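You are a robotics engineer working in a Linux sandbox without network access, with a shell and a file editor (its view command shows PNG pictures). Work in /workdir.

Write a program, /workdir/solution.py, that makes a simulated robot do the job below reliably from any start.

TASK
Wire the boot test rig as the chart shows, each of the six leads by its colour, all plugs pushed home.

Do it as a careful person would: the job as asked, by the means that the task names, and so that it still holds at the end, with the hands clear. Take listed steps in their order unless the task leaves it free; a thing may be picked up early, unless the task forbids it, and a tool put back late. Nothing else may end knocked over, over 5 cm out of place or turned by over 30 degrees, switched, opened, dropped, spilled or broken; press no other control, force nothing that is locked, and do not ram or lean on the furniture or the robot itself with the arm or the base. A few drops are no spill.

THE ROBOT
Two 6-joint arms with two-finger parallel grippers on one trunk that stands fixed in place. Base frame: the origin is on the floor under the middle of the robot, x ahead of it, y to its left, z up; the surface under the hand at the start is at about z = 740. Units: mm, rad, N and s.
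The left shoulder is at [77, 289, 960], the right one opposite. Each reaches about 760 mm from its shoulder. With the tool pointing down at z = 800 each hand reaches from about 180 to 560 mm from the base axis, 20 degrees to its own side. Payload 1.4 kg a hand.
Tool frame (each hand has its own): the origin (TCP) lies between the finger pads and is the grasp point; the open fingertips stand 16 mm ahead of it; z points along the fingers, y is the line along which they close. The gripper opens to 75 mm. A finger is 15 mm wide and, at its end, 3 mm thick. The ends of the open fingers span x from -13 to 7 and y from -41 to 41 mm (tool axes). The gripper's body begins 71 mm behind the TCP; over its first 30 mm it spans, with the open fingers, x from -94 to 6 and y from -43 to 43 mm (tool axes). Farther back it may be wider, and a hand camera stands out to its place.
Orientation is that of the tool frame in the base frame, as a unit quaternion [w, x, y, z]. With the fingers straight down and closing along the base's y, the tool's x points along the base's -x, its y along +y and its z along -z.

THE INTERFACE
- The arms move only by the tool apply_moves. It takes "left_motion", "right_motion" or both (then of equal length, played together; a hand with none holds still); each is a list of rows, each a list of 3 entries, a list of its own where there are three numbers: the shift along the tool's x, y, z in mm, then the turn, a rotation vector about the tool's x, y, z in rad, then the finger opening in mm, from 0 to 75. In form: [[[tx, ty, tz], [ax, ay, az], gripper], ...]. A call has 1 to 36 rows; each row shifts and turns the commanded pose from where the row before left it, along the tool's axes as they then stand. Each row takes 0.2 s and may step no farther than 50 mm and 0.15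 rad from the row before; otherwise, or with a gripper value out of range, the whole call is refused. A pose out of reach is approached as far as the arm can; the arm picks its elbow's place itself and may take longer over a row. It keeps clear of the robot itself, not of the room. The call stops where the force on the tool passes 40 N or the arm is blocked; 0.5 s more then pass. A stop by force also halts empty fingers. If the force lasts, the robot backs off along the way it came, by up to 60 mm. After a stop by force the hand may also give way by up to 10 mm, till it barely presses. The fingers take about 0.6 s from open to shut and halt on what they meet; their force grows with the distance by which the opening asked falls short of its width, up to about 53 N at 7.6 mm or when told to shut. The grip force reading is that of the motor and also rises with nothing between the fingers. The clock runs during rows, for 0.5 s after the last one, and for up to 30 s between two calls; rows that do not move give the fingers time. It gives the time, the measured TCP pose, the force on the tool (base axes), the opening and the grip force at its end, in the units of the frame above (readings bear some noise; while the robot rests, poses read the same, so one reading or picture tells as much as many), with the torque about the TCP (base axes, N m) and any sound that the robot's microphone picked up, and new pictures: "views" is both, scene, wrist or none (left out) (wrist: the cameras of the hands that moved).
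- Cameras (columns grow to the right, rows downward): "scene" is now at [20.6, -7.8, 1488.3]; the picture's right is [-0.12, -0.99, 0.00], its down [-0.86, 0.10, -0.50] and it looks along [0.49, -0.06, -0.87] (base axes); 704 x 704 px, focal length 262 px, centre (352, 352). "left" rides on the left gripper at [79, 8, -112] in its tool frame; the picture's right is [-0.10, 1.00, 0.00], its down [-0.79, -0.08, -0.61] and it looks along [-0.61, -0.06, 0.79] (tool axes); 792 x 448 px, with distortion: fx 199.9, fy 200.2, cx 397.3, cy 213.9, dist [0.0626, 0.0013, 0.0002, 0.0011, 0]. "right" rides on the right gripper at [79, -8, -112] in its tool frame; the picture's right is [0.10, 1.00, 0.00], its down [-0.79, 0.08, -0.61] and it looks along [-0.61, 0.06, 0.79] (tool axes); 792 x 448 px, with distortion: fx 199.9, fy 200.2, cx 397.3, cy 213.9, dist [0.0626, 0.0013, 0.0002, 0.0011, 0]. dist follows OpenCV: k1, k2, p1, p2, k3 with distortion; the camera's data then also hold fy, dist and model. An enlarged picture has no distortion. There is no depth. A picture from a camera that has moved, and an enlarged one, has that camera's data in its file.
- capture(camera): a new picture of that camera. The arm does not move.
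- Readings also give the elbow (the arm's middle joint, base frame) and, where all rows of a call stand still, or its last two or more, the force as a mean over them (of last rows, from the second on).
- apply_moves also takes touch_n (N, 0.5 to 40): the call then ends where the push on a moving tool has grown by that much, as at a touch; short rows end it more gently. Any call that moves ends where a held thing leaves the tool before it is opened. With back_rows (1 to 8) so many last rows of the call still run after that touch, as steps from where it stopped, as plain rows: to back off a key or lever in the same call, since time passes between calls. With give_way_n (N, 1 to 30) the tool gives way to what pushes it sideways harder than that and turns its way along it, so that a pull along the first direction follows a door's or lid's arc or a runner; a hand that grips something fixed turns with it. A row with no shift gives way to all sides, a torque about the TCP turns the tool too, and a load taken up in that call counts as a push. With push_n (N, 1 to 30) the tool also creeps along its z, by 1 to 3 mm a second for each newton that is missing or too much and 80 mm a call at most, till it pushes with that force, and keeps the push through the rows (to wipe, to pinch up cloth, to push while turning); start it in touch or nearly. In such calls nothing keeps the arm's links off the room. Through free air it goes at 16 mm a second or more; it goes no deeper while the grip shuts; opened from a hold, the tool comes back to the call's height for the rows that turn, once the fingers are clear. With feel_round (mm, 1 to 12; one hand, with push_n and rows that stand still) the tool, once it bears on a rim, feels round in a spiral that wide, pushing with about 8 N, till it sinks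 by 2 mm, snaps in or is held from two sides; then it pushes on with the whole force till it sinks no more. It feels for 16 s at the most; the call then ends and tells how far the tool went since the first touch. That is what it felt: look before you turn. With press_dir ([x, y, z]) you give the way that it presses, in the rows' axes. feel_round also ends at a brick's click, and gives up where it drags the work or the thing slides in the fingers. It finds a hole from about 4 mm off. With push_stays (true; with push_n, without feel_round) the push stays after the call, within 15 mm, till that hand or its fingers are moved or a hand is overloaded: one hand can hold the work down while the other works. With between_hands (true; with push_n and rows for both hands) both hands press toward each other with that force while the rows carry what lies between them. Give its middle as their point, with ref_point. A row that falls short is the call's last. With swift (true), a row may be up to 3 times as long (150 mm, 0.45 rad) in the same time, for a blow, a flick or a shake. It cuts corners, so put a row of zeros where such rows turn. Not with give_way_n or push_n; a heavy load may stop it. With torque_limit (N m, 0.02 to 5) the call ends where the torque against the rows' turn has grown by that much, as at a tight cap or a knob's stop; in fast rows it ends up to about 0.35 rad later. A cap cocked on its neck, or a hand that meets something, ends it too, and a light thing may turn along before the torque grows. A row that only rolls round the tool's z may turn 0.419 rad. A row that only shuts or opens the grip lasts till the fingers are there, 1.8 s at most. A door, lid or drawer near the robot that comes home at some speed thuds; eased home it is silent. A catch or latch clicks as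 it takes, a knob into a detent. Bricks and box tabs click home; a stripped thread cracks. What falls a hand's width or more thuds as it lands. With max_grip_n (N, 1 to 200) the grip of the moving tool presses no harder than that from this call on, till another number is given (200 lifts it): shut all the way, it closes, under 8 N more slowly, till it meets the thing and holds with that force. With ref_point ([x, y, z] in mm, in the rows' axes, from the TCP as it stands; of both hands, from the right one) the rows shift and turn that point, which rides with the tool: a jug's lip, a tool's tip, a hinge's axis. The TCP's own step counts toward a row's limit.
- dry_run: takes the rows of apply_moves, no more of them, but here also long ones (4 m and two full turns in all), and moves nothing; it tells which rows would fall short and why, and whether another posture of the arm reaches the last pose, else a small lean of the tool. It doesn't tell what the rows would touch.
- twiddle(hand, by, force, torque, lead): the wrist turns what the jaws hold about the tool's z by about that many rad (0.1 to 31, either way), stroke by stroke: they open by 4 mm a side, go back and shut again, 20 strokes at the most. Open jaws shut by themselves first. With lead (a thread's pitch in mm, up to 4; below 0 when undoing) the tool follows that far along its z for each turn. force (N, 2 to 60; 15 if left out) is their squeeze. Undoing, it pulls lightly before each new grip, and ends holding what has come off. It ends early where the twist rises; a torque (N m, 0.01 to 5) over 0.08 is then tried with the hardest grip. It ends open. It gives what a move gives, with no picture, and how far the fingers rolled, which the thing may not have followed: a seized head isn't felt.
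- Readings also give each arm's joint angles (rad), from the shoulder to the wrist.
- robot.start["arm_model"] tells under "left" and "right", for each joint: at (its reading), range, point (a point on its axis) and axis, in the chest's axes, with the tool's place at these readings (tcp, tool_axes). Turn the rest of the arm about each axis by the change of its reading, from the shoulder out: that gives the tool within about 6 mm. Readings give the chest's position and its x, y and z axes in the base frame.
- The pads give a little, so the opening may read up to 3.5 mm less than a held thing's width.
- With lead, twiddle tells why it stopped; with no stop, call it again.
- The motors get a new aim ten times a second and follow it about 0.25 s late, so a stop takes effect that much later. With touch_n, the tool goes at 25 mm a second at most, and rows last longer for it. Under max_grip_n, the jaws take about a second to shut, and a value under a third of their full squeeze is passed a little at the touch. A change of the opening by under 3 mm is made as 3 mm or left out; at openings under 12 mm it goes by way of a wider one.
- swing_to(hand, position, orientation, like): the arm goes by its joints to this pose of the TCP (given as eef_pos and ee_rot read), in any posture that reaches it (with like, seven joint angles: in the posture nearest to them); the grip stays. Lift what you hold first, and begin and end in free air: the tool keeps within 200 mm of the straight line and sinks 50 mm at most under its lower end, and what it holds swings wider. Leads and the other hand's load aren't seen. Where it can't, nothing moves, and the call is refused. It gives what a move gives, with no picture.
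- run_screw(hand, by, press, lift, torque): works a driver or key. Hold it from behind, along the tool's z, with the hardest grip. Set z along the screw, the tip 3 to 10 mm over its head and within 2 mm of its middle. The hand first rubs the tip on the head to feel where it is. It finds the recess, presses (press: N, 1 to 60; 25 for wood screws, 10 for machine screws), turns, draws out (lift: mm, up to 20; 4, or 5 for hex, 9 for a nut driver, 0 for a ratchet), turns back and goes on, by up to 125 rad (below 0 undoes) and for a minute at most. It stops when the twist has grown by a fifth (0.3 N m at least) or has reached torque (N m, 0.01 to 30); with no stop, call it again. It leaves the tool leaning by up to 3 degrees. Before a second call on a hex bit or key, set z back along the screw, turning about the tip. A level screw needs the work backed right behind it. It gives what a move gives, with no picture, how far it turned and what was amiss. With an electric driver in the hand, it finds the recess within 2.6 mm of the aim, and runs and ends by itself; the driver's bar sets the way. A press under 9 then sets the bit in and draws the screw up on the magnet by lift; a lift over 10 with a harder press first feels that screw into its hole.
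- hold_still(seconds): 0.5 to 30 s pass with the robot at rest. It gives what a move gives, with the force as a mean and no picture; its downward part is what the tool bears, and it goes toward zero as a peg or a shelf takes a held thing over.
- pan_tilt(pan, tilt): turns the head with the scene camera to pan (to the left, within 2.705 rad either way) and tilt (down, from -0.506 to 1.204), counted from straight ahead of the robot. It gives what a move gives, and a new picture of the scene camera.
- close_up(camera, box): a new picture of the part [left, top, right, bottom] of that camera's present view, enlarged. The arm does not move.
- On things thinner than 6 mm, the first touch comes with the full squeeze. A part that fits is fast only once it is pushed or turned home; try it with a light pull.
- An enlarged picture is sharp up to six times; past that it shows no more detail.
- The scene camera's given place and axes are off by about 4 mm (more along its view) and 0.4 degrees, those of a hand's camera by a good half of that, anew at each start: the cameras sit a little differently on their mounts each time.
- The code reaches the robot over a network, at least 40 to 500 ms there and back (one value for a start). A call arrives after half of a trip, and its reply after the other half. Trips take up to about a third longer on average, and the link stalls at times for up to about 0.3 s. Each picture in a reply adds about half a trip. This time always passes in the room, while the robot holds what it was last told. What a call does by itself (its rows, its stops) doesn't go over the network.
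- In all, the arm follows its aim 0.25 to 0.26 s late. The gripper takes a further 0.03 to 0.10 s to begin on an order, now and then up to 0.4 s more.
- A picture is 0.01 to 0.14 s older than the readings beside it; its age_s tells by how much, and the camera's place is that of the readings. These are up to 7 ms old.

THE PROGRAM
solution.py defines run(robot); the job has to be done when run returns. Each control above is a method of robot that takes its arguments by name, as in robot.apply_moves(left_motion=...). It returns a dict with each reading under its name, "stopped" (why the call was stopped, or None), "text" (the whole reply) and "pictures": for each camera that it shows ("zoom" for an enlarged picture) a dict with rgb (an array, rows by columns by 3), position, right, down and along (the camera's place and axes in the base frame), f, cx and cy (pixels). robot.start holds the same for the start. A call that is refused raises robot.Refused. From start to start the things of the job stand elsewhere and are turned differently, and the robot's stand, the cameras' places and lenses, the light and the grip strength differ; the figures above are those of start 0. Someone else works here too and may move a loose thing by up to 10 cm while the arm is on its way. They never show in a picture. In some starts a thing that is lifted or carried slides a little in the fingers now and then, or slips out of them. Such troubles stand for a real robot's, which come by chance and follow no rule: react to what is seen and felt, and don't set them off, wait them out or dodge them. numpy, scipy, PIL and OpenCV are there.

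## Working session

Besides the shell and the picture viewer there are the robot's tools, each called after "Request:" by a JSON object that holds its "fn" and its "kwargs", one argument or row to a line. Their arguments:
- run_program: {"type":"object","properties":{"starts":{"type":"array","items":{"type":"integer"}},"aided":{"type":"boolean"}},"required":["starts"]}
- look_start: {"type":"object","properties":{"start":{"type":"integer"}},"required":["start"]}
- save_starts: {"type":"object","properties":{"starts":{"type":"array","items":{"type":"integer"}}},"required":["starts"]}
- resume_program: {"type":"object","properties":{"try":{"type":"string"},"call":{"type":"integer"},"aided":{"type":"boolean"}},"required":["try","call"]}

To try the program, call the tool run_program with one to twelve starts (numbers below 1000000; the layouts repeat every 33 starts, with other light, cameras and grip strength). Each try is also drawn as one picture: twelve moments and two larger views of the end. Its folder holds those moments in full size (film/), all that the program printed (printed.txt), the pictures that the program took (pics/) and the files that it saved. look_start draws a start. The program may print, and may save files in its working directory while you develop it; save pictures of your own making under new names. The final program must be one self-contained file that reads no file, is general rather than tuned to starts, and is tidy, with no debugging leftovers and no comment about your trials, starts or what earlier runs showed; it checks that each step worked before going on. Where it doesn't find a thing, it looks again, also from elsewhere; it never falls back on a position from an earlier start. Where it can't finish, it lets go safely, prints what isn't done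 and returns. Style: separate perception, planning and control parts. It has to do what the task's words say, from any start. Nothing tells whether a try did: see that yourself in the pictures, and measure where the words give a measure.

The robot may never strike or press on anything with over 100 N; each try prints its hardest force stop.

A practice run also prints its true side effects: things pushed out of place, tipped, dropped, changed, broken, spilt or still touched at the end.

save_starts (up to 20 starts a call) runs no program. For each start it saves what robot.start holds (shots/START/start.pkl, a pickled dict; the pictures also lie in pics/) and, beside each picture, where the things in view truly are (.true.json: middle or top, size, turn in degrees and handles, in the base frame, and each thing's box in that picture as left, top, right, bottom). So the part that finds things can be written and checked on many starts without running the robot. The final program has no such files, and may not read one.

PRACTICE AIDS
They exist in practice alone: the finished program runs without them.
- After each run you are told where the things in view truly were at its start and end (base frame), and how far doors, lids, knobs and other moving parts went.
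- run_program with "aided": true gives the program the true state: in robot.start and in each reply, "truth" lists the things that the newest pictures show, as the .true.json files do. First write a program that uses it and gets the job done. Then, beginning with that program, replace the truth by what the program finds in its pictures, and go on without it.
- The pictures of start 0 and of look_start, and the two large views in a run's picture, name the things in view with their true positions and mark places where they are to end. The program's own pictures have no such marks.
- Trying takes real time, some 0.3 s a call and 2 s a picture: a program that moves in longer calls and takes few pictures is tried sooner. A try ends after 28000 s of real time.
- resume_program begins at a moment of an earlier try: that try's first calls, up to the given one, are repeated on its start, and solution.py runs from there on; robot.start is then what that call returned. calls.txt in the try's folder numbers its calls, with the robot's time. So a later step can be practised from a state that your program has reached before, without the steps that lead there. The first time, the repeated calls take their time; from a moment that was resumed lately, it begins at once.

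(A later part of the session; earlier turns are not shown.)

View /workdir/view/m.png

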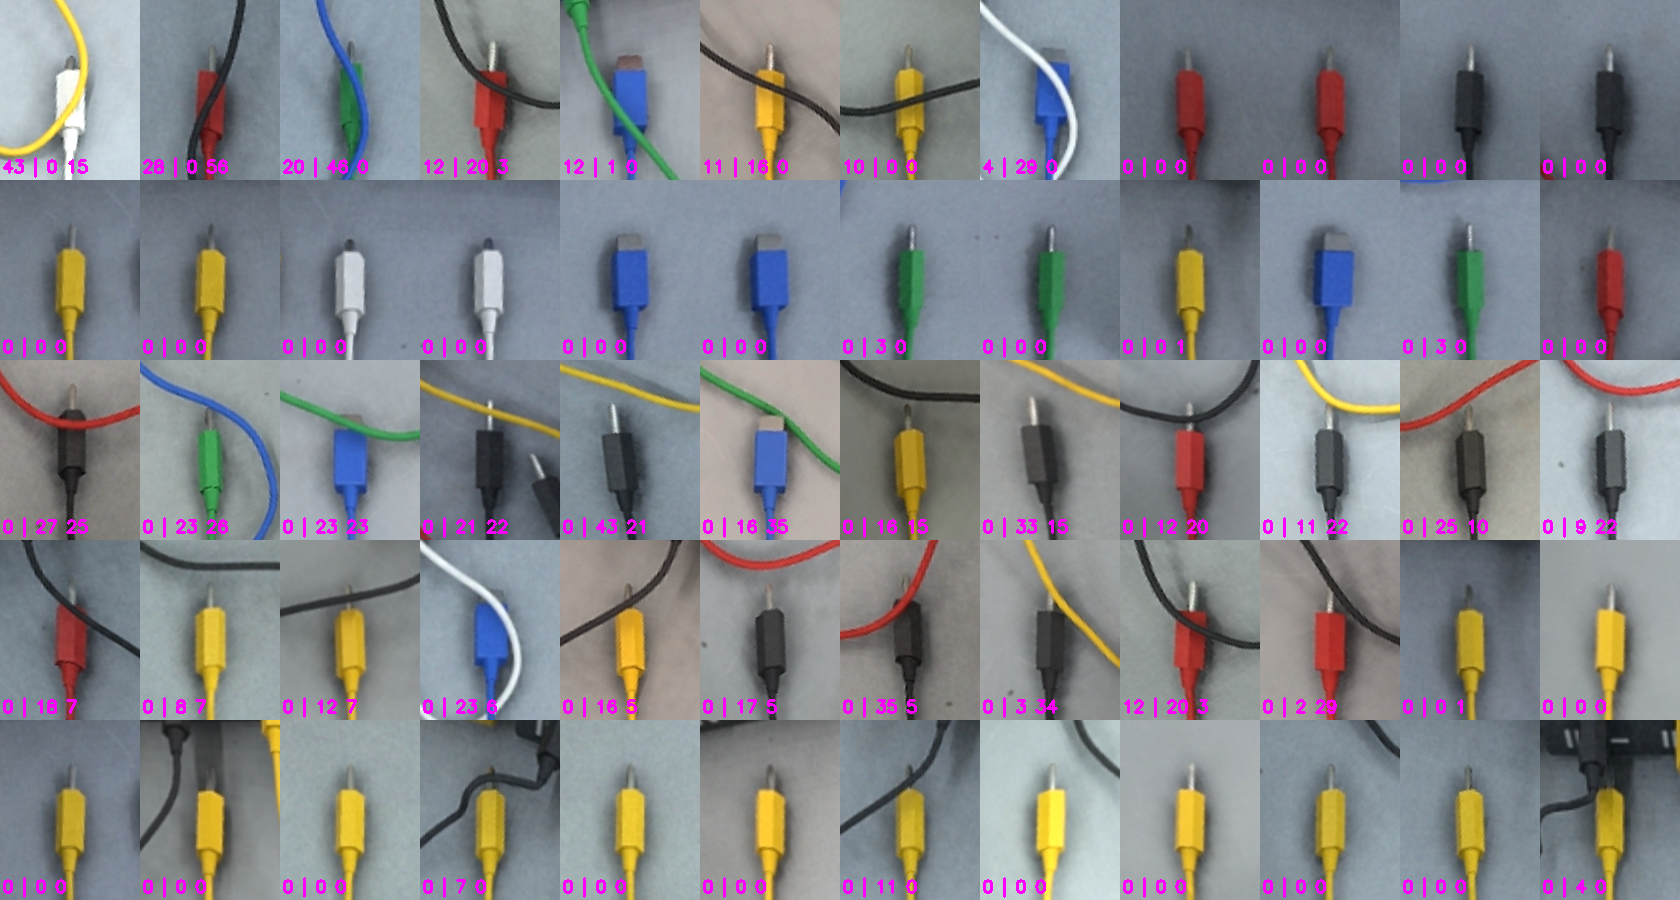

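```bash
cd /workdir && wc -l src/*.py && cat mk.sh && cat src/a_base.py src/e_arm.py
```

```text
  185 src/a_base.py
  168 src/b_view.py
  108 src/c_track.py
  154 src/d1_survey.py
  107 src/d2_fit.py
  226 src/e_arm.py
   86 src/f_eyes.py
  280 src/g_hand.py
  355 src/h_plan.py
 1669 total
#!/bin/sh
if [ -z "$1" ]; then cat src/*.py > solution.py; else cat src/*.py exp/dev.py exp/$1.py > solution.py; fi
"""Wire the boot test rig: six leads, twelve plugs.

Parts: geometry, the rig and its plugs, perception, control, planning.
Most places are given in the rig frame: the origin lies on the table under the
middle of the rig's front, x points into the rig, y to the left and z up (mm).
"""
import math
from dataclasses import dataclass

import cv2
import numpy as np
from scipy import ndimage
from scipy.optimize import least_squares
from scipy.spatial import ConvexHull
from scipy.spatial.transform import Rotation

# ---------------------------------------------------------------- geometry

EX, EY, EZ = np.eye(3)


def turn(vector):
    return Rotation.from_rotvec(vector).as_matrix()


def turn_of(matrix):
    return Rotation.from_matrix(matrix).as_rotvec()


def unit(vector):
    return vector / np.linalg.norm(vector, axis=-1, keepdims=True)


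def wrap(angle):
    return (angle + math.pi) % (2 * math.pi) - math.pi


class Pose:
    """A frame: its axes are the columns of R and its origin is p."""

    def __init__(self, R=None, p=None):
        self.R = np.eye(3) if R is None else np.array(R, float)
        self.p = np.zeros(3) if p is None else np.array(p, float)

    def __matmul__(self, other):
        return Pose(self.R @ other.R, self.R @ other.p + self.p)

    def inv(self):
        return Pose(self.R.T, -self.R.T @ self.p)

    def apply(self, points):
        return np.asarray(points, float) @ self.R.T + self.p

    def moved(self, shift=(0, 0, 0), rotation=(0, 0, 0)):
        """Shifted, and turned about its own origin, along the outer axes."""
        return Pose(turn(rotation) @ self.R, self.p + shift)

    def to(self, other):
        """The shift and the turn that `moved` needs to reach the other pose."""
        return np.r_[other.p - self.p, turn_of(other.R @ self.R.T)]

    @property
    def yaw(self):
        return math.atan2(self.R[1, 0], self.R[0, 0])


def nearest_rotation(matrix):
    u, _, v = np.linalg.svd(matrix)
    return u @ v


# ---------------------------------------------------- the rig and its plugs

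TABLE_Z = 740.0
TABLE_FRONT, TABLE_RIGHT, TABLE_LEFT = -290.0, -490.0, 470.0
BOX_DEPTH, BOX_HEIGHT = 110.0, 46.0
SOCKET_Z, SOCKET_RADIUS = 34.0, 8.6

# right edge, left edge and rough paint of each box
BOXES = [
    (250, 380, (190, 190, 185)),
    (130, 240, (215, 175, 25)),
    (-30, 120, (55, 57, 63)),
    (-200, -40, (55, 115, 200)),
    (-290, -210, (195, 55, 45)),
    (-380, -300, (135, 140, 148)),
]

SOCKETS = {
    "supply +": 340, "supply -": 290, "ammeter A": 209, "ammeter COM": 161,
    "boot IN-": 93, "boot IN+": 45, "boot OUT": -3, "fixture POWER": -68,
    "fixture DATA": -120, "fixture AUDIO": -172, "flash USB": -250, "speaker IN": -340,
}


def socket_place(name):
    return np.array([0.0, SOCKETS[name], SOCKET_Z])


class Solid:
    """A convex part: the planes of its faces, and its edges with the two faces that meet in each."""

    def __init__(self, vertices):
        hull = ConvexHull(vertices)
        self.planes = hull.equations
        ends, faces = [], []
        for face, others in enumerate(hull.neighbors):
            for corner, other in enumerate(others):
                if other > face and self.planes[face, :3] @ self.planes[other, :3] < 0.999:
                    ends.append(hull.points[np.delete(hull.simplices[face], corner)])
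                    faces.append((face, other))
        self.ends, self.faces = np.array(ends), np.array(faces)

    def edges_from(self, eye):
        """The outline and the sharp edges that face the eye."""
        facing = (self.planes @ np.r_[eye, 1] > 0)[self.faces]
        sharp = self.planes[self.faces, :3].prod(1).sum(1) < 0.6
        return self.ends[(facing[:, 0] != facing[:, 1]) | (facing.all(1) & sharp)]

    def hides(self, points, eye):
        here, slope = points @ self.planes[:, :3].T + self.planes[:, 3] + 0.05, (eye - points) @ self.planes[:, :3].T
        meet = -here / np.where(np.abs(slope) < 1e-9, 1e-9, slope)
        return np.where(slope < 0, meet, 0).max(1).clip(0) < np.where(slope >= 0, meet, 1).min(1)


def corners(xs, ys, zs):
    return np.array([(x, y, z) for x in xs for y in ys for z in zs], float)


def rod(sides, *stations):
    """The vertices of a rod along x that has these (x, radius)."""
    angles = np.arange(sides) * 2 * math.pi / sides
    return np.array([(x, r * math.cos(a), r * math.sin(a)) for x, r in stations for a in angles])


def rounded(box, radius):
    ball = unit(np.delete(corners(*[(-1, 0, 1)] * 3), 13, 0)) * radius
    return ((box - radius * np.sign(box - box.mean(0)))[:, None] + ball).reshape(-1, 3)


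class Shape:
    """A plug in its own frame: x runs along the pin from the front of the body, z is up."""

    BODY, BOOT = 28.0, 10.0

    def __init__(self, body, pin, sides):
        self.width, self.height = np.ptp(body[:, 1:], axis=0)
        self.pin, self.sides = pin[:, 0].max(), sides
        rear = -self.BODY - self.BOOT
        self.parts = [Solid(body), Solid(pin), Solid(rod(12, (-self.BODY, 4.1), (rear, 2.6)))]
        self.cord = Solid(rod(8, (rear, 1.9), (rear - 25, 3.5)))


def round_plug(radius, pin, pin_radius):
    tip = [(pin - pin_radius * (1 - math.sin(a)), pin_radius * math.cos(a)) for a in (0, 0.6, 1.2)]
    return Shape(rod(6, (0, radius), (-Shape.BODY, radius)), rod(12, (0, pin_radius), *tip), 6)


BANANA = round_plug(7.0, 16.0, 1.9)
BARREL = round_plug(7.0, 10.0, 2.75)
JACK = round_plug(5.8, 14.5, 1.75)
USB = Shape(rounded(corners((-Shape.BODY, 0), (-8, 8), (-4.5, 4.5)), 1.4),
            np.vstack([corners((0, 7.3), (-6, 6), (-2.25, 2.25)), corners((9,), (-4.8, 4.8), (-1, 1))]), 2)
MIDDLE = -EX * Shape.BODY / 2


@dataclass(eq=False)
class Lead:
    """A line of the chart; `tint` is the log of the lead's colour over the table's."""
    name: str
    shape: Shape
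    sockets: tuple
    tint: tuple


LEADS = [
    Lead("red", BANANA, ("supply +", "ammeter A"), (0.2, -0.7, -0.75)),
    Lead("black", BANANA, ("supply -", "boot IN-"), (-0.75, -0.75, -0.75)),
    Lead("yellow", BANANA, ("ammeter COM", "boot IN+"), (0.38, 0.18, -0.9)),
    Lead("white", BARREL, ("boot OUT", "fixture POWER"), (0.33, 0.29, 0.24)),
    Lead("blue", USB, ("fixture DATA", "flash USB"), (-0.73, -0.33, 0.15)),
    Lead("green", JACK, ("fixture AUDIO", "speaker IN"), (-0.75, -0.05, -0.55)),
]
BLACK = LEADS[1]
LEAD_OF = {socket: lead for lead in LEADS for socket in lead.sockets}

# ----------------------------------------------------------------- control

JOINTS = [0, 1, 3, 4, 5, 6]


class Chain:
    """Forward and inverse kinematics of one arm, in the base frame."""

    def __init__(self, model, chest):
        self.zero = np.array(model["at"])[JOINTS]
        self.limits = np.array(model["range"])[JOINTS]
        self.points = chest.apply(np.array(model["point"])[JOINTS])
        self.axes = unit(np.array(model["axis"])[JOINTS]) @ chest.R.T
        self.tool = chest @ Pose(nearest_rotation(np.array(model["tool_axes"]).T), model["tcp"])

    def frames(self, q):
        """The tool's pose, and a point on each joint's axis with that axis."""
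        link, points, axes = Pose(), [], []
        for point, axis, rotation in zip(self.points, self.axes, turn(self.axes * (q - self.zero)[:, None])):
            points.append(link.apply(point))
            axes.append(link.R @ axis)
            link = link @ Pose(rotation, point - rotation @ point)
        return link @ self.tool, np.array(points), np.array(axes)

    def forward(self, q):
        return self.frames(q)[0]

    def jacobian(self, q):
        pose, points, axes = self.frames(q)
        return pose, np.vstack([np.cross(axes, pose.p - points).T, axes.T])

    def inverse(self, target, q):
        """The joint angles near q that give this pose, or None."""
        for _ in range(40):
            pose, jacobian = self.jacobian(q)
            step = np.linalg.lstsq(jacobian, pose.to(target), rcond=None)[0]
            size = np.abs(step).max()
            q = q + step * min(1.0, 0.4 / max(size, 1e-9))
            if size < 1e-6:
                return q
        return None

    def margin(self, q):
        """How far the joints are from their limits and the elbow from being straight."""
        return min((q - self.limits[:, 0]).min(), (self.limits[:, 1] - q).min(), q[2] - 0.45)


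class Halted(Exception):
    """A move was stopped, or cannot be made."""


def hand_axes(yaw, tilt):
    """Fingers down, leaning forward by `tilt`, the hand facing along `yaw`."""
    return turn(EZ * yaw) @ turn(-EY * tilt) @ np.diag([-1.0, 1.0, -1.0])


class Arm:
    """One arm, steered by its joints.

    The joints are soft and stick, so each aim leads its joint by the slack of
    the way it goes. Poses are true ones, in the rig frame: the error of the
    readings comes from the hand camera.
    """

    STIFFNESS = np.array([80.0, 80.0, 80.0, 10.0, 10.0, 10.0]) * 1000
    SLACK = np.array([6.0, 23.0, 13.0, 15.0, 11.0, 11.0]) / 1000
    RUN_UP = np.array([16.0, 16.0, 22.0, 26.0, 22.0, 18.0]) / 1000
    PLAY = np.array([2.0, 0.0, 0.0, 0.0, 0.0, 0.0]) / 1000
    FLEX = np.array([0.12, 0.055, 0.02, 0.08, 0.1, 0.1])
    GENTLE, FIRM = 22.0, 200.0

    def __init__(self, robot, side):
        start = robot.start
        chest = Pose(nearest_rotation(np.array(start["chest axes"]).T), start["chest position"])
        self.robot, self.side = robot, side
        self.chain = Chain(start["arm_model"][side], chest)
        self.rig = Pose()
        self.error = np.zeros(6)
        self.slack = np.array([-self.SLACK, self.SLACK])
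        self.snapped = self.adrift = False
        self.partner = None
        self._read(start)
        self.aim = self.q
        self.opening, self.squeeze = min(self.width, 75.0), self.FIRM

    def _read(self, reply):
        w, x, y, z = reply[self.side + "_ee_rot"]
        self.reading = Pose(Rotation.from_quat([x, y, z, w]).as_matrix(), reply[self.side + "_eef_pos"])
        joints = np.array(reply[self.side + "_joint angles"])[JOINTS]
        exact = self.chain.inverse(self.reading, joints)
        self.q = joints if exact is None else exact
        self.width = reply[self.side + "_width"]
        self.snapped |= any(line.startswith("heard") and "snap" in line for line in reply["text"].splitlines())
        self.reply = reply

    def _give(self, lead):
        """How far the links stay behind the motors when the aim leads by this much."""
        return self.PLAY * np.tanh(lead / 0.002) + self.FLEX * np.clip(lead, -2 * self.SLACK, 2 * self.SLACK)

    @property
    def joints(self):
        return self.q + self.error - self._give(self.aim - self.q)

    @property
    def pose(self):
        return self.rig.inv() @ self.chain.forward(self.joints)

    def seen_at(self, pose):
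        """Takes this as the hand's true pose."""
        joints = self.chain.inverse(self.rig @ pose, self.joints)
        if joints is not None:
            self.error += joints - self.joints

    def solve(self, pose, near=None):
        joints = self.chain.inverse(self.rig @ pose, self.joints if near is None else near)
        if joints is None or self.chain.margin(joints - self.error) < 0:
            raise Halted("out of reach")
        return joints

    def path(self, poses, step):
        """The joints along straight lines through these poses, `step` mm apart and slowing at the end."""
        path, here = [self.joints], self.pose
        for there in poses:
            move = here.to(there)
            length = max(np.linalg.norm(move[:3]), np.linalg.norm(move[3:]) * 330, 1e-3)
            left = [n * step for n in (0.5, 0.2, 0.06) if n * step < length * 0.7] if there is poses[-1] else []
            far = left.pop(0) if left else 0.0
            left = [*np.linspace(length, far, math.ceil((length - far) / step) + 1)[1:], *left] + [0.0] * (far > 0)
            for share in 1 - np.array(left) / length:
                path.append(self.solve(here.moved(share * move[:3], share * move[3:]), path[-1]))
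            here = there

    def _aim_for(self, joints, way, torque=0.0):
        lead = np.where(way > 0, self.slack[1], self.slack[0])
        lead = np.where(way == 0, self.slack.mean(0), lead) + torque / self.STIFFNESS
        return joints - self.error + self._give(lead) + lead

    def _learn(self, way, rate):
        """Takes the lead that is left over as the slack of the way each joint went."""
        for joint in () if self.adrift else np.flatnonzero(way):
            slack = self.slack[int(way[joint] > 0)]
            seen = np.clip((self.aim - self.q)[joint] * way[joint] / self.SLACK[joint], 0.2, 2.0)
            slack[joint] += rate * (seen * way[joint] * self.SLACK[joint] - slack[joint])

    def _call(self, control, **arguments):
        """A stop sets the aims of both arms to about where they then are."""
        self._read(control(**arguments))
        if self.reply["stopped"]:
            self.partner._read(self.reply)
            for arm in (self, self.partner):
                arm.aim, arm.adrift = arm.q, True
            raise Halted(self.reply["stopped"])

    def _play(self, aims, rest, picture=False):
        """Runs through these aims, a row each where the step allows, and rests."""
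        rows, last, here = [], self.aim, self.chain.forward(self.aim)
        for aim in aims:
            step = here.to(self.chain.forward(aim))
            parts = math.ceil(max(np.linalg.norm(step[:3]) / 44, np.linalg.norm(step[3:]) / 0.13, 1))
            for part in np.linspace(last, aim, parts + 1)[1:]:
                there = self.chain.forward(part)
                step = here.inv() @ there
                rows.append([step.p.tolist(), turn_of(step.R).tolist(), self.opening])
                here = there
            last = aim
        rows += [[[0, 0, 0], [0, 0, 0], self.opening]] * rest
        for first in range(0, len(rows), 36):
            arguments = {self.side + "_motion": rows[first:first + 36], "max_grip_n": self.squeeze}
            if picture and first + 36 >= len(rows):
                arguments["views"] = "wrist"
            self._call(self.robot.apply_moves, **arguments)
        self.aim = last

    def move(self, *poses, step=40.0, picture=False, free=True):
        """Goes along straight lines through these poses; `free` says that it ends in free air."""
        path = self.path(poses, step)
        way, turned, aims = np.sign(self.aim - self.q - self.slack.mean(0)), path[0].copy(), []
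        for before, joints in zip(path, path[1:]):
            back = (joints - before) * way < -0.0003
            way, turned = np.where(back, -way, way), np.where(back, before, turned)
            aims.append(self._aim_for(joints, way))
        self._play(aims, 3, picture)
        if free:
            self._learn(way * (np.abs(path[-1] - turned) > self.RUN_UP), 0.3)

    def _way_along(self, goal, lead_in):
        """The joints at the goal, and how far each travels over the lead-in."""
        end = self.solve(goal)
        travel = end - self.solve(goal.moved(-lead_in), end)
        return end, np.where(travel < -0.002, -1, 1) * np.maximum(np.abs(travel), self.RUN_UP)

    def ease_in(self, goal, lead_in, rate):
        """Backs off and comes up to the goal with every joint sliding, and learns from where it ends."""
        end, travel = self._way_along(goal, lead_in)
        way, start = np.sign(travel), end - travel
        aims = [self._aim_for(start, np.sign(start - self.joints))] * 2
        aims += [self._aim_for(start + share * travel, way) for share in (0.1, 0.4, 0.7, 1.0)]
        self._play(aims, 3, picture=True)
        self._learn(way, rate)

    def push(self, goal, lead_in, point, force, picture=False):
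        """Holds the hand at the goal, pressing along the lead-in at this point of the tool."""
        end, travel = self._way_along(goal, lead_in)
        pose, jacobian = self.chain.jacobian(end)
        force = self.rig.R @ unit(lead_in) * force
        torque = jacobian.T @ np.r_[force, np.cross(pose.R @ point, force)]
        aim = self._aim_for(end, np.sign(travel), torque)
        self._play(np.linspace(self.aim, aim, 4)[1:], 2, picture)

    def relax(self):
        """Stays where it is and presses on nothing."""
        self._play(np.linspace(self.aim, self._aim_for(self.joints, np.zeros(6)), 4)[1:], 1)

    def grip(self, opening, squeeze=FIRM):
        self.opening, self.squeeze = float(opening), squeeze
        self._play([], 3)

    def swing(self, aim):
        """Goes to this aim by the joints. Unlike rows, which only tell steps, that makes the aim known again."""
        pose = self.chain.forward(aim)
        x, y, z, w = Rotation.from_matrix(pose.R).as_quat()
        self._call(self.robot.swing_to, hand=self.side, position=pose.p.tolist(), orientation=[w, x, y, z],
                   like=np.insert(aim, 2, 0.0).tolist())
        self.aim, self.adrift = aim, False
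```

```bash
cd /workdir && cat src/h_plan.py
```

```text
# ---------------------------------------------------------------- planning

# low and high corner of the rig, the board on it, the chart, the wall and the cabinet
FURNITURE = np.array([
    ((0, -380, 0), (BOX_DEPTH, 380, BOX_HEIGHT)),
    ((35, -200, 0), (BOX_DEPTH, -40, 62)),
    ((165, -400, 0), (400, 400, 500)),
    ((-600, 485, -100), (400, 700, 700)),
    ((-145, -900, -100), (400, -490, 205)),
], float)

# balls round the open hand and its camera, and round a plug: x, y, z and radius
HAND_BALLS = np.array([(x, side * y, z, radius) for side in (-1, 1) for x, y, z, radius in (
    (-8, 16, 13, 3), (2, 16, 13, 3), (-7, 18, -2, 5), (1, 18, -2, 5), (-7, 20, -20, 8), (1, 20, -20, 8),
    (-6, 24, -42, 15), (-10, 28, -82, 18), (-45, 28, -86, 18), (-80, 28, -86, 18),
    (79, 8, -112, 30), (40, 0, -115, 32), (0, 0, -140, 42), (40, 0, -170, 42), (20, 0, -240, 50))], float)
PLUG_BALLS = np.array([(-26, 0, 0, 7), (-15, 0, 0, 7), (-4, 0, 0, 7), (7, 0, 0, 2), (14, 0, 0, 2)], float)


def clearance(balls, poses, boxes):
    """The least gap between the balls, at any of these poses, and the boxes."""
    middles = np.vstack([pose.apply(balls[:, :3]) for pose in poses])[:, None]
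    low, high = np.reshape(boxes, (-1, 2, 3)).transpose(1, 0, 2)
    gaps = np.linalg.norm(np.maximum(np.maximum(low - middles, middles - high), 0), axis=-1)
    return (gaps.min(1, initial=np.inf) - np.tile(balls[:, 3], len(poses))).min()


def swept(poses):
    """These poses, and others some mm apart between them."""
    between = [poses[0]]
    for there in poses[1:]:
        here = between[-1]
        move = here.to(there)
        shares = np.linspace(0, 1, math.ceil(np.linalg.norm(move[:3]) / 6) + 1)[1:]
        between += [here.moved(share * move[:3], share * move[3:]) for share in shares]
    return between


def seated_box(socket):
    return socket_place(socket) + ((-40, -7, -7), (0, 7, 7))


def cubes(points):
    return [(point - 2, point + 2) for point in points]


@dataclass(eq=False)
class Step:
    """A hand takes a plug to a socket or, with no socket, drags a part of a lead to a better place."""
    cost: float
    hand: Hand
    plug: Plug
    grasp: Pose
    goal: Pose
    retreat: np.ndarray
    socket: str = None


class Planner:
    """Chooses the next step from what lies on the table.

    `setbacks` are the steps that have put no plug in a socket so far.
    """

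    DEAREST = 18.0

    def __init__(self, hands, survey, taken, setbacks):
        self.hands, self.survey, self.taken, self.setbacks = hands, survey, taken, setbacks
        self.seated = [seated_box(name) for name in taken] + cubes(p for cord in survey.cords for p in cord[:7])
        self.cords = cubes(point for cord in survey.cords for point in cord)
        self.free = {lead: [name for name in lead.sockets if name not in taken] for lead in LEADS}
        self.found = {lead: [plug for plug in survey.plugs if plug.lead is lead] for lead in LEADS}
        self.plugs = [plug for lead in LEADS for plug in self.found[lead][:len(self.free[lead])]]
        self.reached = {}

    def reaches(self, hand, poses):
        """Whether the hand gets through these poses with some room in its joints."""
        arm = hand.arm
        try:
            path = arm.path(poses, 90.0)
        except Halted:
            return False
        return min(arm.chain.margin(joints - arm.error) for joints in path) > 0.14

    def feasible(self, step):
        start, end = step.plug.pose @ step.grasp, step.goal @ step.grasp
        low = way_up(start, step.retreat) if step.socket else way_across(start, end, step.retreat)
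        there = [*way_down(start), start]
        near = swept([there[-2], start, *low])
        if clearance(HAND_BALLS, near, FURNITURE) < 4 or clearance(HAND_BALLS, near, self.seated) < 1:
            return False
        carried = [pose @ step.grasp.inv() for pose in swept(low)]
        if step.plug.score and clearance(PLUG_BALLS, carried, self.seated) < 0:
            return False
        key = (step.hand, step.plug, step.grasp)
        if key not in self.reached:
            self.reached[key] = self.reaches(step.hand, there)
        onward = [low[-1].moved(30 * EZ), end.moved((-25, 0, 30)), end] if step.socket else []
        return self.reached[key] and self.reaches(step.hand, [*there, *low, *onward, end.moved(90 * EZ)])

    def retreat(self, plug):
        """The shortest pull backward that frees the plug from under the seated ones and their cables, and its cost."""
        for way in (0, 15, 30, 45):
            retreat = -way * plug.pose.R[:, 0]
            if clearance(PLUG_BALLS, swept(way_up(plug.pose, retreat)), self.seated + self.cords) > 5:
                return retreat, 0.01 * way
        return retreat, 3.0

    def hindrance(self, plug):
        """How badly other things lie where the fingers go down, or over the plug."""
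        survey, side = self.survey, plug.lead.shape.width / 2
        others = [lead for lead in LEADS if lead is not plug.lead]
        beside = sum(survey.clutter(plug.pose, (-25, -3), ys, leads) for gap, leads in ((2, others), (6, [plug.lead]))
                     for ys in ((side + gap, side + 10), (-side - 10, -side - gap)))
        over = survey.clutter(plug.pose, (-30, -2), (-3, 3), others)
        return min(max(beside - 8, 0) / 25, 3) + min(max(over - 6, 0) / 10, 2)

    def covers(self, lead):
        """How many other plugs this lead will lie near once it is wired."""
        ends = np.array([SOCKETS[name] for name in lead.sockets])
        half, angle = np.ptp(ends) / 2, np.linspace(0, math.pi, 40)
        loop = np.c_[-38 - (134 - 0.45 * half) * np.sin(angle) ** 0.7, ends.mean() + half * np.cos(angle)]
        return sum(np.linalg.norm(loop - plug.pose.apply(MIDDLE)[:2], axis=1).min() < 28
                   for plug in self.plugs if plug.lead is not lead)

    def blocks(self, plug, socket):
        """About how many other plugs will be hard to take once this one is in the socket."""
        behind = socket_place(socket) + ((-58, -16, -7), (-38, 16, 2))
        return sum(weight for weight, box in ((0.6, seated_box(socket)), (0.5, behind))
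                   for other in self.plugs if other is not plug
                   and min(clearance(HAND_BALLS, [other.pose @ grasp_of(other.lead.shape, 0.52)], box),
                           clearance(PLUG_BALLS, [other.pose.moved(28 * EZ)], box)) < 7)

    def sockets_for(self, plug):
        """The free sockets of its lead, each with the cost of crossing the other plug's way."""
        free = self.free[plug.lead]
        mates = [other for other in self.found[plug.lead] if other is not plug]
        if len(free) < 2 or not mates:
            return [(name, 0.0) for name in free]
        left = plug.pose.p[1] > mates[0].pose.p[1]
        return [(free[0], 0.0 if left else 3.0), (free[1], 3.0 if left else 0.0)]

    def strains(self, lead, start, goal, length):
        """Whether a move from start to goal may pull at a seated plug of the lead, with this length between."""
        anchors = [socket_place(name) for name in lead.sockets if name in self.taken]
        return any(np.linalg.norm(goal - anchor) > max(np.linalg.norm(start - anchor), length) for anchor in anchors)

    def places_for(self, plug, socket):
        """Spots in front of the socket to set the plug down on, each with its cost."""
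        lead, others = plug.lead, [lead for lead in LEADS if lead is not plug.lead]
        places = []
        for x in (-75, -105, -135):
            for share in (1.0, 0.7, 0.4):
                y = np.clip(plug.pose.p[1] + share * (SOCKETS[socket] - plug.pose.p[1]), -370, 370)
                for rest in (0.0, 0.3, 0.6):
                    place = Pose(turn(EZ * rest * plug.pose.yaw), (x, y, plug.pose.p[2]))
                    move = plug.pose.to(place)
                    if np.linalg.norm(move / np.repeat([25, 0.5], 3)) < 1 or self.strains(lead, plug.pose.p, place.p, 230):
                        continue
                    clutter = self.survey.clutter(place, (-30, 10), (-20, 20), others)
                    places.append((min(clutter / 80, 2) + 1.5 * abs(place.yaw) + 0.8 * (1 - share) - 0.004 * x, place))
        return places

    def steps(self, cost, plug, goals, socket=None):
        """The ways to take this plug to one of the goals, with the costs of hand, grasp and setbacks added."""
        shape, middle = plug.lead.shape, plug.pose.apply(MIDDLE)
        retreat, caught = self.retreat(plug)
        cost += caught + self.hindrance(plug)
        if socket:
            grasps = [(0.0, grasp_of(shape, 0.52)), (0.5, grasp_of(shape, 0.3)), (1.5, grasp_of(shape, 0.7))]
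        else:
            grasps = [(0.0, grasp_of(shape, tilt, backwards)) for tilt in (0.3, 0.0) for backwards in (False, True)]
        for hand in self.hands:
            for extra, grasp in grasps:
                for earlier in self.setbacks:
                    if earlier.plug.lead is plug.lead:
                        again = (np.linalg.norm(earlier.plug.pose.apply(MIDDLE) - middle) < 15
                                 and bool(earlier.socket) == bool(socket))
                        alike = earlier.hand is hand and np.allclose(earlier.grasp.R, grasp.R)
                        extra += (0.4 if socket else 0.9) + again * (1.2 + alike)
                for spot, goal in goals:
                    across = hand.arm.rig.apply((goal.p + middle) / 2)[1] * (1 if hand.arm.side == "right" else -1)
                    total = cost + extra + spot + 0.006 * max(across + 40, 0)
                    yield Step(total, hand, plug, grasp, goal, retreat, socket)

    def cable_steps(self, lead, plug):
        """Pulls at the cable that draw this plug, or one that doesn't show, into the open."""
        hanging = [socket_place(name) for name in lead.sockets if name in self.taken]
        for stretch in self.survey.cable_of(lead):
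            middle = stretch.pose.apply(MIDDLE)
            if any(np.linalg.norm(middle - socket) < 120 for socket in hanging):
                continue
            open_table = np.array([-150, SOCKETS[self.free[lead][0]], middle[2]])
            way = open_table - middle if plug is None else middle - plug.pose.apply(MIDDLE)
            far = np.linalg.norm(way)
            goal = np.clip(middle + way * 55 / max(far, 1), (-220, -350, 0), (-80, 350, 10))
            if np.linalg.norm(goal - middle) > 25 and not self.strains(lead, middle, goal, 0 if plug is None else 190):
                cost = 10 - 0.005 * far if plug is None else 7 + 0.04 * far
                yield from self.steps(cost, stretch, [(0.0, stretch.pose.moved(goal - middle))])

    def steps_for(self, plug):
        lead = plug.lead
        begun = len(self.free[lead]) < 2
        cost = 0.6 * self.covers(lead) - 1.5 * begun + 8 * max(0.78 - plug.score, 0) + 4 * (plug not in self.plugs)
        for socket, crossing in self.sockets_for(plug):
            goal = Pose(None, socket_place(socket))
            way = cost + crossing + 0.008 * np.linalg.norm(goal.p - plug.pose.p)
            yield from self.steps(way + 4 * self.blocks(plug, socket), plug, [(0.0, goal)], socket)
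            if crossing or plug not in self.plugs:
                continue
            places = self.places_for(plug, socket)
            for extra, back in ((4.5, Pose()), (5.5, Pose(None, -17 * EX))):
                part = Plug(lead, plug.pose @ back, plug.score)
                yield from self.steps(way + extra, part, [(spot, place @ back) for spot, place in places])
        if plug in self.plugs and plug.score > Survey.SURE:
            yield from self.cable_steps(lead, plug)

    def next_step(self, groping=False):
        """The cheapest step that can be made, or None; `groping` allows pulls at leads whose plugs don't show."""
        steps = []
        for lead in LEADS:
            if self.free[lead]:
                steps += [step for plug in self.found[lead] for step in self.steps_for(plug)]
                steps += self.cable_steps(lead, None) if groping else ()
        steps = sorted((step for step in steps if step.cost < self.DEAREST), key=lambda step: step.cost)
        return next(filter(self.feasible, steps), None)


class Job:
    """Wires the rig plug by plug, looking at the table anew before each step, and then checks every plug."""

    def __init__(self, robot):
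        self.troubles = (Failed, Halted, robot.Refused, ValueError)
        self.head = Head(robot)
        self.hands = left, right = [Hand(robot, side) for side in ("left", "right")]
        left.arm.partner, right.arm.partner = right.arm, left.arm
        self.taken, self.home, self.setbacks = set(), set(), []

    def attempt(self, hand, action, *arguments):
        """The result of the hand's action; after any trouble the hand lets go, and the result is None."""
        try:
            return action(*arguments)
        except self.troubles as trouble:
            print(f"The {hand.arm.side} hand stops: {trouble}.")
        for recover in (hand.give_up, hand.park):
            try:
                recover()
            except self.troubles as trouble:
                print(f"The {hand.arm.side} hand doesn't get clear: {trouble}.")
        return None

    def clear_view(self):
        for hand in self.hands:
            away = np.linalg.norm(hand.arm.reading.p - hand.parking.p) > 70
            if away or hand.arm.adrift:
                self.attempt(hand, hand.park)

    def hand_at(self, socket):
        on_left = self.head.rig.apply(socket_place(socket))[1] > 0
        return self.hands[0 if on_left else 1]

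    def begin(self):
        self.clear_view()
        if not self.head.find_rig():
            return False
        for hand in self.hands:
            hand.arm.rig, hand.wrist.rig_map = self.head.rig, self.head.rig_map
        return True

    def choose(self):
        """The next step, by the head camera or else by a closer look with a hand's."""
        survey = Survey(self.head.table_views(), self.taken)
        planner = Planner(self.hands, survey, self.taken, self.setbacks)
        step = planner.next_step()
        for socket in SOCKETS:
            if step is None and socket not in self.taken:
                hand = self.hand_at(socket)
                view = self.attempt(hand, hand.overlook, SOCKETS[socket])
                self.clear_view()
                if view is not None:
                    step = Planner(self.hands, Survey([view], self.taken), self.taken, self.setbacks).next_step()
        return step or planner.next_step(groping=True)

    def carry_out(self, step):
        hand, socket = step.hand, step.socket
        if socket is None:
            hand.drag(step.plug.lead, step.plug.pose @ step.grasp, step.goal @ step.grasp, step.retreat)
            return
        hand.pick(step.plug, step.grasp, step.retreat)
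        hand.plug_in(socket_place(socket))
        self.taken.add(socket)
        self.judge(socket, hand.see_seated(socket_place(socket)))

    def judge(self, socket, pose, gap=0.6):
        """Notes whether the plug's body lies against its socket, to within this gap."""
        self.home.discard(socket)
        if pose is not None and pose.p[0] > -gap:
            self.home.add(socket)

    def secure(self, socket):
        """Looks at the plug in this socket, and pushes it again till it is home; False if that was needed."""
        lead, hand, place = LEAD_OF[socket], self.hand_at(socket), socket_place(socket)
        for round_ in range(5):
            pose = self.attempt(hand, hand.visit, lead, place)
            self.judge(socket, pose, 1.0 if round_ else 0.6)
            if socket in self.home or pose is None or round_ == 4:
                break
            self.attempt(hand, hand.press_again, pose, place, round_ % 2 == 1)
            self.clear_view()
        if pose is None:
            self.clear_view()
            plugs = Survey(self.head.table_views(), self.taken).plugs
            loose = sum(plug.lead is lead and plug.score > Survey.SURE for plug in plugs)
            if loose > sum(name not in self.taken for name in lead.sockets):
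                self.taken.discard(socket)
        return round_ == 0 and socket in self.taken

    def wire(self):
        while len(self.taken) < len(SOCKETS) and len(self.setbacks) < 25:
            self.clear_view()
            step = self.choose()
            if step is None:
                return
            self.attempt(step.hand, self.carry_out, step)
            if step.socket in self.taken - self.home:
                self.clear_view()
                self.secure(step.socket)
            if step.socket not in self.taken:
                self.setbacks.append(step)

    def inspect(self):
        """Checks every plug; True if none had to be touched or was gone."""
        untouched = True
        for hand in self.hands:
            self.clear_view()
            for socket in SOCKETS:
                if socket in self.taken and self.hand_at(socket) is hand:
                    untouched &= self.secure(socket)
        self.clear_view()
        return untouched


def run(robot):
    job = Job(robot)
    if job.begin():
        for _ in range(3):
            job.wire()
            if job.inspect():
                break
    else:
        print("The rig doesn't show.")
    missing = [name for name in SOCKETS if name not in job.home]
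    print("Not seen to be home: " + ", ".join(missing) if missing else "All twelve plugs are home.")
```

```bash
cd /workdir && cat src/g_hand.py
```

```text
class Failed(Exception):
    """A step did not work out."""


def level(pose):
    """The plug at the same place and heading, neither pitched nor rolled."""
    return Pose(turn(EZ * pose.yaw), pose.apply(MIDDLE)) @ Pose(None, -MIDDLE)


FINGER_END = np.array([(4.0, 0.0, 16.0), (-10.0, 0.0, 16.0)])


def grasp_of(shape, tilt, backwards=False):
    """The hand's pose in the frame of the plug, with the fingers' ends level with its underside."""
    axes = hand_axes(0.0, tilt)
    lowest = (FINGER_END @ axes.T)[:, 2].min()
    ahead = Pose(axes, (-3 - 10 * math.sin(tilt), 0.0, -shape.height / 2 - lowest))
    return Pose(turn(EZ * math.pi * backwards), MIDDLE) @ ahead


def way_down(goal):
    """The poses that lead to just over a grasp; the first has a good view of the rig."""
    heading = np.clip(wrap(goal.yaw + math.pi), -0.4, 0.4)
    lookout = Pose(hand_axes(heading, 0.45), np.clip(goal.p, (-130, -320, 130), (-50, 320, 130)))
    return [lookout, goal.moved((130 - goal.p[2]) * EZ), goal.moved(32 * EZ)]


def way_up(start, retreat):
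    """The poses that lift a grasp off the table, after drawing it back by this much."""
    return [start.moved(retreat + 5 * EZ), start.moved(retreat + 25 * EZ)]


def way_across(start, end, retreat):
    """The poses from one grasp on the table to another: along the table if near, else over all cables."""
    if np.linalg.norm(end.p - start.p) < 60:
        return [start.moved(8 * EZ), end.moved(12 * EZ), end.moved(2 * EZ)]
    return [*way_up(start, retreat), start.moved(retreat + 55 * EZ), end.moved(55 * EZ), end.moved(2 * EZ)]


class Hand:
    """What one arm does with a plug, each step checked with its camera."""

    CARRY = 30.0
    LEAD_IN = 11 * EX

    # how far a search goes, how far the plug may well be off (both mm, rad), and the least match
    ON_TABLE = [((8, 8, 2, 0.5, 0.05, 0.25), (20, 20, 3, 1, 0.1, 1), 0.7),
                ((18, 18, 3, 0.8, 0.15, 0.3), (30, 30, 6, 1, 0.2, 1), 0.58)]
    IN_HAND = [((6, 3, 3, 0.5, 0.15, 0.02), (5, 3, 4, 1, 0.4, 0.03), 0.7),
               ((14, 3, 8, 0.5, 0.6, 0.03), (10, 3, 6, 1, 0.4, 0.03), 0.6)]
    IN_SOCKET = [((7, 1, 1.5, 0.5, 0.06, 0.03), (8, 0.4, 0.6, 1, 0.05, 0.03), 0.58)]

    def __init__(self, robot, side):
        self.arm = Arm(robot, side)
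        self.wrist = Wrist(self.arm)
        self.parking = Pose(hand_axes(0.0, 0.8), (360.0, 330.0 if side == "left" else -330.0, 1130.0))
        self.lead = self.held = None
        self.centre = 0.0

    @property
    def shape(self):
        return self.lead.shape

    def park(self):
        """Goes up and out of the head camera's view."""
        arm = self.arm
        for height in (140, 70, 0):
            here = arm.pose
            try:
                arm.move(here.moved(max(height - here.p[2], 0) * EZ), arm.rig.inv() @ self.parking)
                break
            except Halted:
                if height == 0:
                    raise
        if arm.adrift:
            arm.swing(arm.aim)

    def _find(self, view, expected, searches, jaws=None):
        """The pose of the lead's plug near the expected one, or None."""
        room = searches[-1][0][1] + 11
        zoom = self.wrist.zoom(view, expected.apply(corners((-35 - room, 5 + room), (-room, room), (-10, 10))))
        fit, best = EdgeFit(zoom, self.shape, jaws), (0.0, None)
        for reach, spread, least in searches:
            pose, match = fit.find(expected, reach, spread)
            if match > best[0] and (jaws or fit.lead_at(pose, view.rgb[:150]) is self.lead):
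                best = (match, pose)
            if best[0] > least:
                return best[1]
        return None

    def _see_held(self):
        """Finds the plug between the fingers."""
        arm = self.arm
        view, _ = self.wrist.look()
        pose = self._find(view, arm.pose @ self.held, self.IN_HAND, (arm.pose, arm.width))
        if pose is None or arm.width < 4:
            raise Failed("the plug doesn't show between the fingers")
        self.held = arm.pose.inv() @ pose

    def _look_out(self, pose):
        """Finds the arm's true place from this pose, or else from one nearer to the rig."""
        for there in (pose, pose.moved((20, -0.15 * pose.p[1], -25))):
            self.arm.move(there, picture=True)
            view, located = self.wrist.look()
            if located:
                return view
        raise Failed("the hand's camera doesn't find the rig")

    def overlook(self, y):
        """An enlarged view of the table from above this place along the rig."""
        view = self._look_out(Pose(hand_axes(0.0, 0.3), (-20, y, 170)))
        return self.wrist.zoom(view, corners((TABLE_FRONT, -45), (y - 170, y + 170), (0,)))

    def _hover(self, lead, goal):
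        """Brings the open hand over the pose of a grasp."""
        arm, self.lead = self.arm, lead
        arm.opening = self.shape.width + 15
        lookout, high, hover = way_down(goal)
        if not self.wrist.knows(arm.solve(hover)):
            self._look_out(lookout)
        arm.move(high, hover, picture=True)

    def _shut_at(self, goal, depth=1.5):
        """Comes down to a grasp, aiming this much deeper so as to reach the table, and shuts the fingers."""
        arm = self.arm
        goal = goal @ Pose(None, self.centre * EY)
        for _ in range(3):
            arm.move(goal.moved(14 * EZ), goal.moved(-depth * EZ), step=15, free=False)
            off = np.linalg.norm((goal.inv() @ arm.pose).p / (4, 3.5, 2 + depth))
            if off > 2.8:
                raise Failed("something is in the fingers' way")
            if off < 1:
                break
        arm.grip(0, arm.GENTLE)

    def _take(self, pose, grasp):
        arm = self.arm
        self._shut_at(level(pose) @ grasp)
        self.held = arm.pose.inv() @ level(pose)
        self.held.p[1] = -self.centre
        if not 0.75 * self.shape.width - 1 < arm.width < self.shape.width + 0.5:
            raise Failed("the fingers don't hold the plug alone")

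    def pick(self, plug, grasp, retreat):
        self._hover(plug.lead, plug.pose @ grasp)
        view, _ = self.wrist.look()
        pose = self._find(view, plug.pose, self.ON_TABLE)
        if pose is None:
            raise Failed("the plug isn't where it was")
        self._take(pose, grasp)
        self.arm.move(*way_up(self.arm.pose, retreat), step=15, picture=True)
        self._see_held()
        self.centre = -self.held.apply(MIDDLE)[1]

    def drag(self, lead, start, end, retreat):
        """Pinches the part of the lead that lies at one grasp, and sets it down at the other."""
        self._hover(lead, start)
        _, located = self.wrist.look()
        self._shut_at(start, 2.5 if located else 7.0)
        if self.arm.width < 0.8:
            raise Failed("nothing is between the fingers")
        self.arm.move(*way_across(start, end, retreat), step=18, free=False)
        self._let_go()

    def _let_go(self):
        self.held = None
        self.arm.grip(self.shape.width + 14)

    def _at(self, socket, depth):
        """The hand's pose that has the pin's tip this deep in the socket."""
        across = self.held.R[1]
        roll = 0.0 if self.shape is USB else math.atan2(across[2], across[1])
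        return Pose(turn(-EX * roll), socket + (depth - self.shape.pin) * EX) @ self.held.inv()

    def _tip(self):
        return (self.arm.pose @ self.held).apply(EX * self.shape.pin)

    def _push(self, socket, force, picture=False):
        """Presses the plug toward the socket; being blocked is no trouble while the plug is still held."""
        goal = self._at(socket, min(self._tip()[0] + 4, self.shape.pin))
        try:
            self.arm.push(goal, self.LEAD_IN, self.held.apply(EX * self.shape.pin), force, picture)
        except Halted:
            if self.arm.width < 4:
                raise

    def _enter(self, socket):
        """Starts the pin in the socket."""
        arm = self.arm
        for attempt in range(10):
            arm.ease_in(self._at(socket, -1.5), self.LEAD_IN, max(0.9 / (1 + attempt), 0.3))
            _, located = self.wrist.look()
            off = self._tip() - socket
            if located and np.linalg.norm(off) > 20:
                raise Failed("the lead is caught")
            if not located or np.linalg.norm(off[1:]) > 1.3 + 0.1 * attempt or off[0] < -5:
                continue
            self._push(socket, 2)
            for force in (7, 12):
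                self._push(socket, force, picture=True)
                self._see_held()
                if self._tip()[0] > 2.2:
                    return
                if self._tip()[0] < 1.2:
                    break
            self._withdraw(socket)
        raise Failed("the pin doesn't find the socket")

    def _withdraw(self, socket):
        self.arm.relax()
        self.arm.move(self._at(socket, -15.0), step=8, free=False)

    def _press_home(self, socket):
        """Pushes harder till the plug snaps in, and then once more; lets go and backs off."""
        arm = self.arm
        fingers_in_way = self.held.inv().apply(FINGER_END)[:, 0].max() > -1
        for force in (11,) if fingers_in_way else (11, 16, 21, 27, 33):
            last = arm.snapped
            self._push(socket, force)
            if last or (arm.snapped and force > 16):
                break
        arm.relax()
        self._let_go()
        arm.move(arm.pose.moved((-8, 0, 30)), step=15, picture=True)

    def plug_in(self, socket):
        """Carries the held plug to the socket, pushes it in and lets go."""
        arm = self.arm
        front, here = self._at(socket, -20.0), arm.pose
        above = front.moved(self.CARRY * EZ)
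        arm.squeeze = arm.FIRM
        arm.move(here.moved((above.p[2] - here.p[2]) * EZ), above, front, step=25, picture=True)
        self._see_held()
        arm.snapped = False
        self._enter(socket)
        self._press_home(socket)

    def see_seated(self, socket):
        """The plug in this socket as the camera shows it from here, or None."""
        view, located = self.wrist.look()
        pose = self._find(view, Pose(None, socket - 3 * EX), self.IN_SOCKET) if located else None
        return pose and Pose(pose.R, view.on_plane(view.project(pose.p), 2, SOCKET_Z))

    def visit(self, lead, socket):
        """Goes to look at the plug in a socket, from several sides if need be."""
        for tilt, heading in ((0.52, 0.0), (0.2, 0.3), (0.3, -0.3)):
            self._hover(lead, Pose(turn(EZ * heading), socket) @ grasp_of(lead.shape, tilt))
            pose = self.see_seated(socket)
            if pose is not None:
                return pose
        return None

    def press_again(self, pose, socket, anew):
        """Takes a plug that sticks out of its socket and pushes it home; `anew` draws it out first."""
        self._take(pose, grasp_of(self.shape, 0.52))
        self.arm.grip(0)
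        self._see_held()
        self.arm.snapped = False
        if anew:
            self._withdraw(socket)
            self._enter(socket)
        else:
            self._push(socket, 5)
        self._press_home(socket)

    def give_up(self):
        """Sets down what the fingers hold, clear of the rig, and opens them."""
        arm = self.arm
        try:
            if self.held is not None and arm.width > 0.8:
                arm.relax()
                plug = arm.pose @ self.held
                back = max(plug.p[0] + 80, 0) if plug.p[2] > 20 else 0
                down = plug.apply(MIDDLE)[2] - self.shape.height / 2 - 2
                arm.move(arm.pose.moved(-back * EX), arm.pose.moved(-back * EX - down * EZ), step=12, free=False)
        finally:
            if self.lead is not None:
                self._let_go()
```

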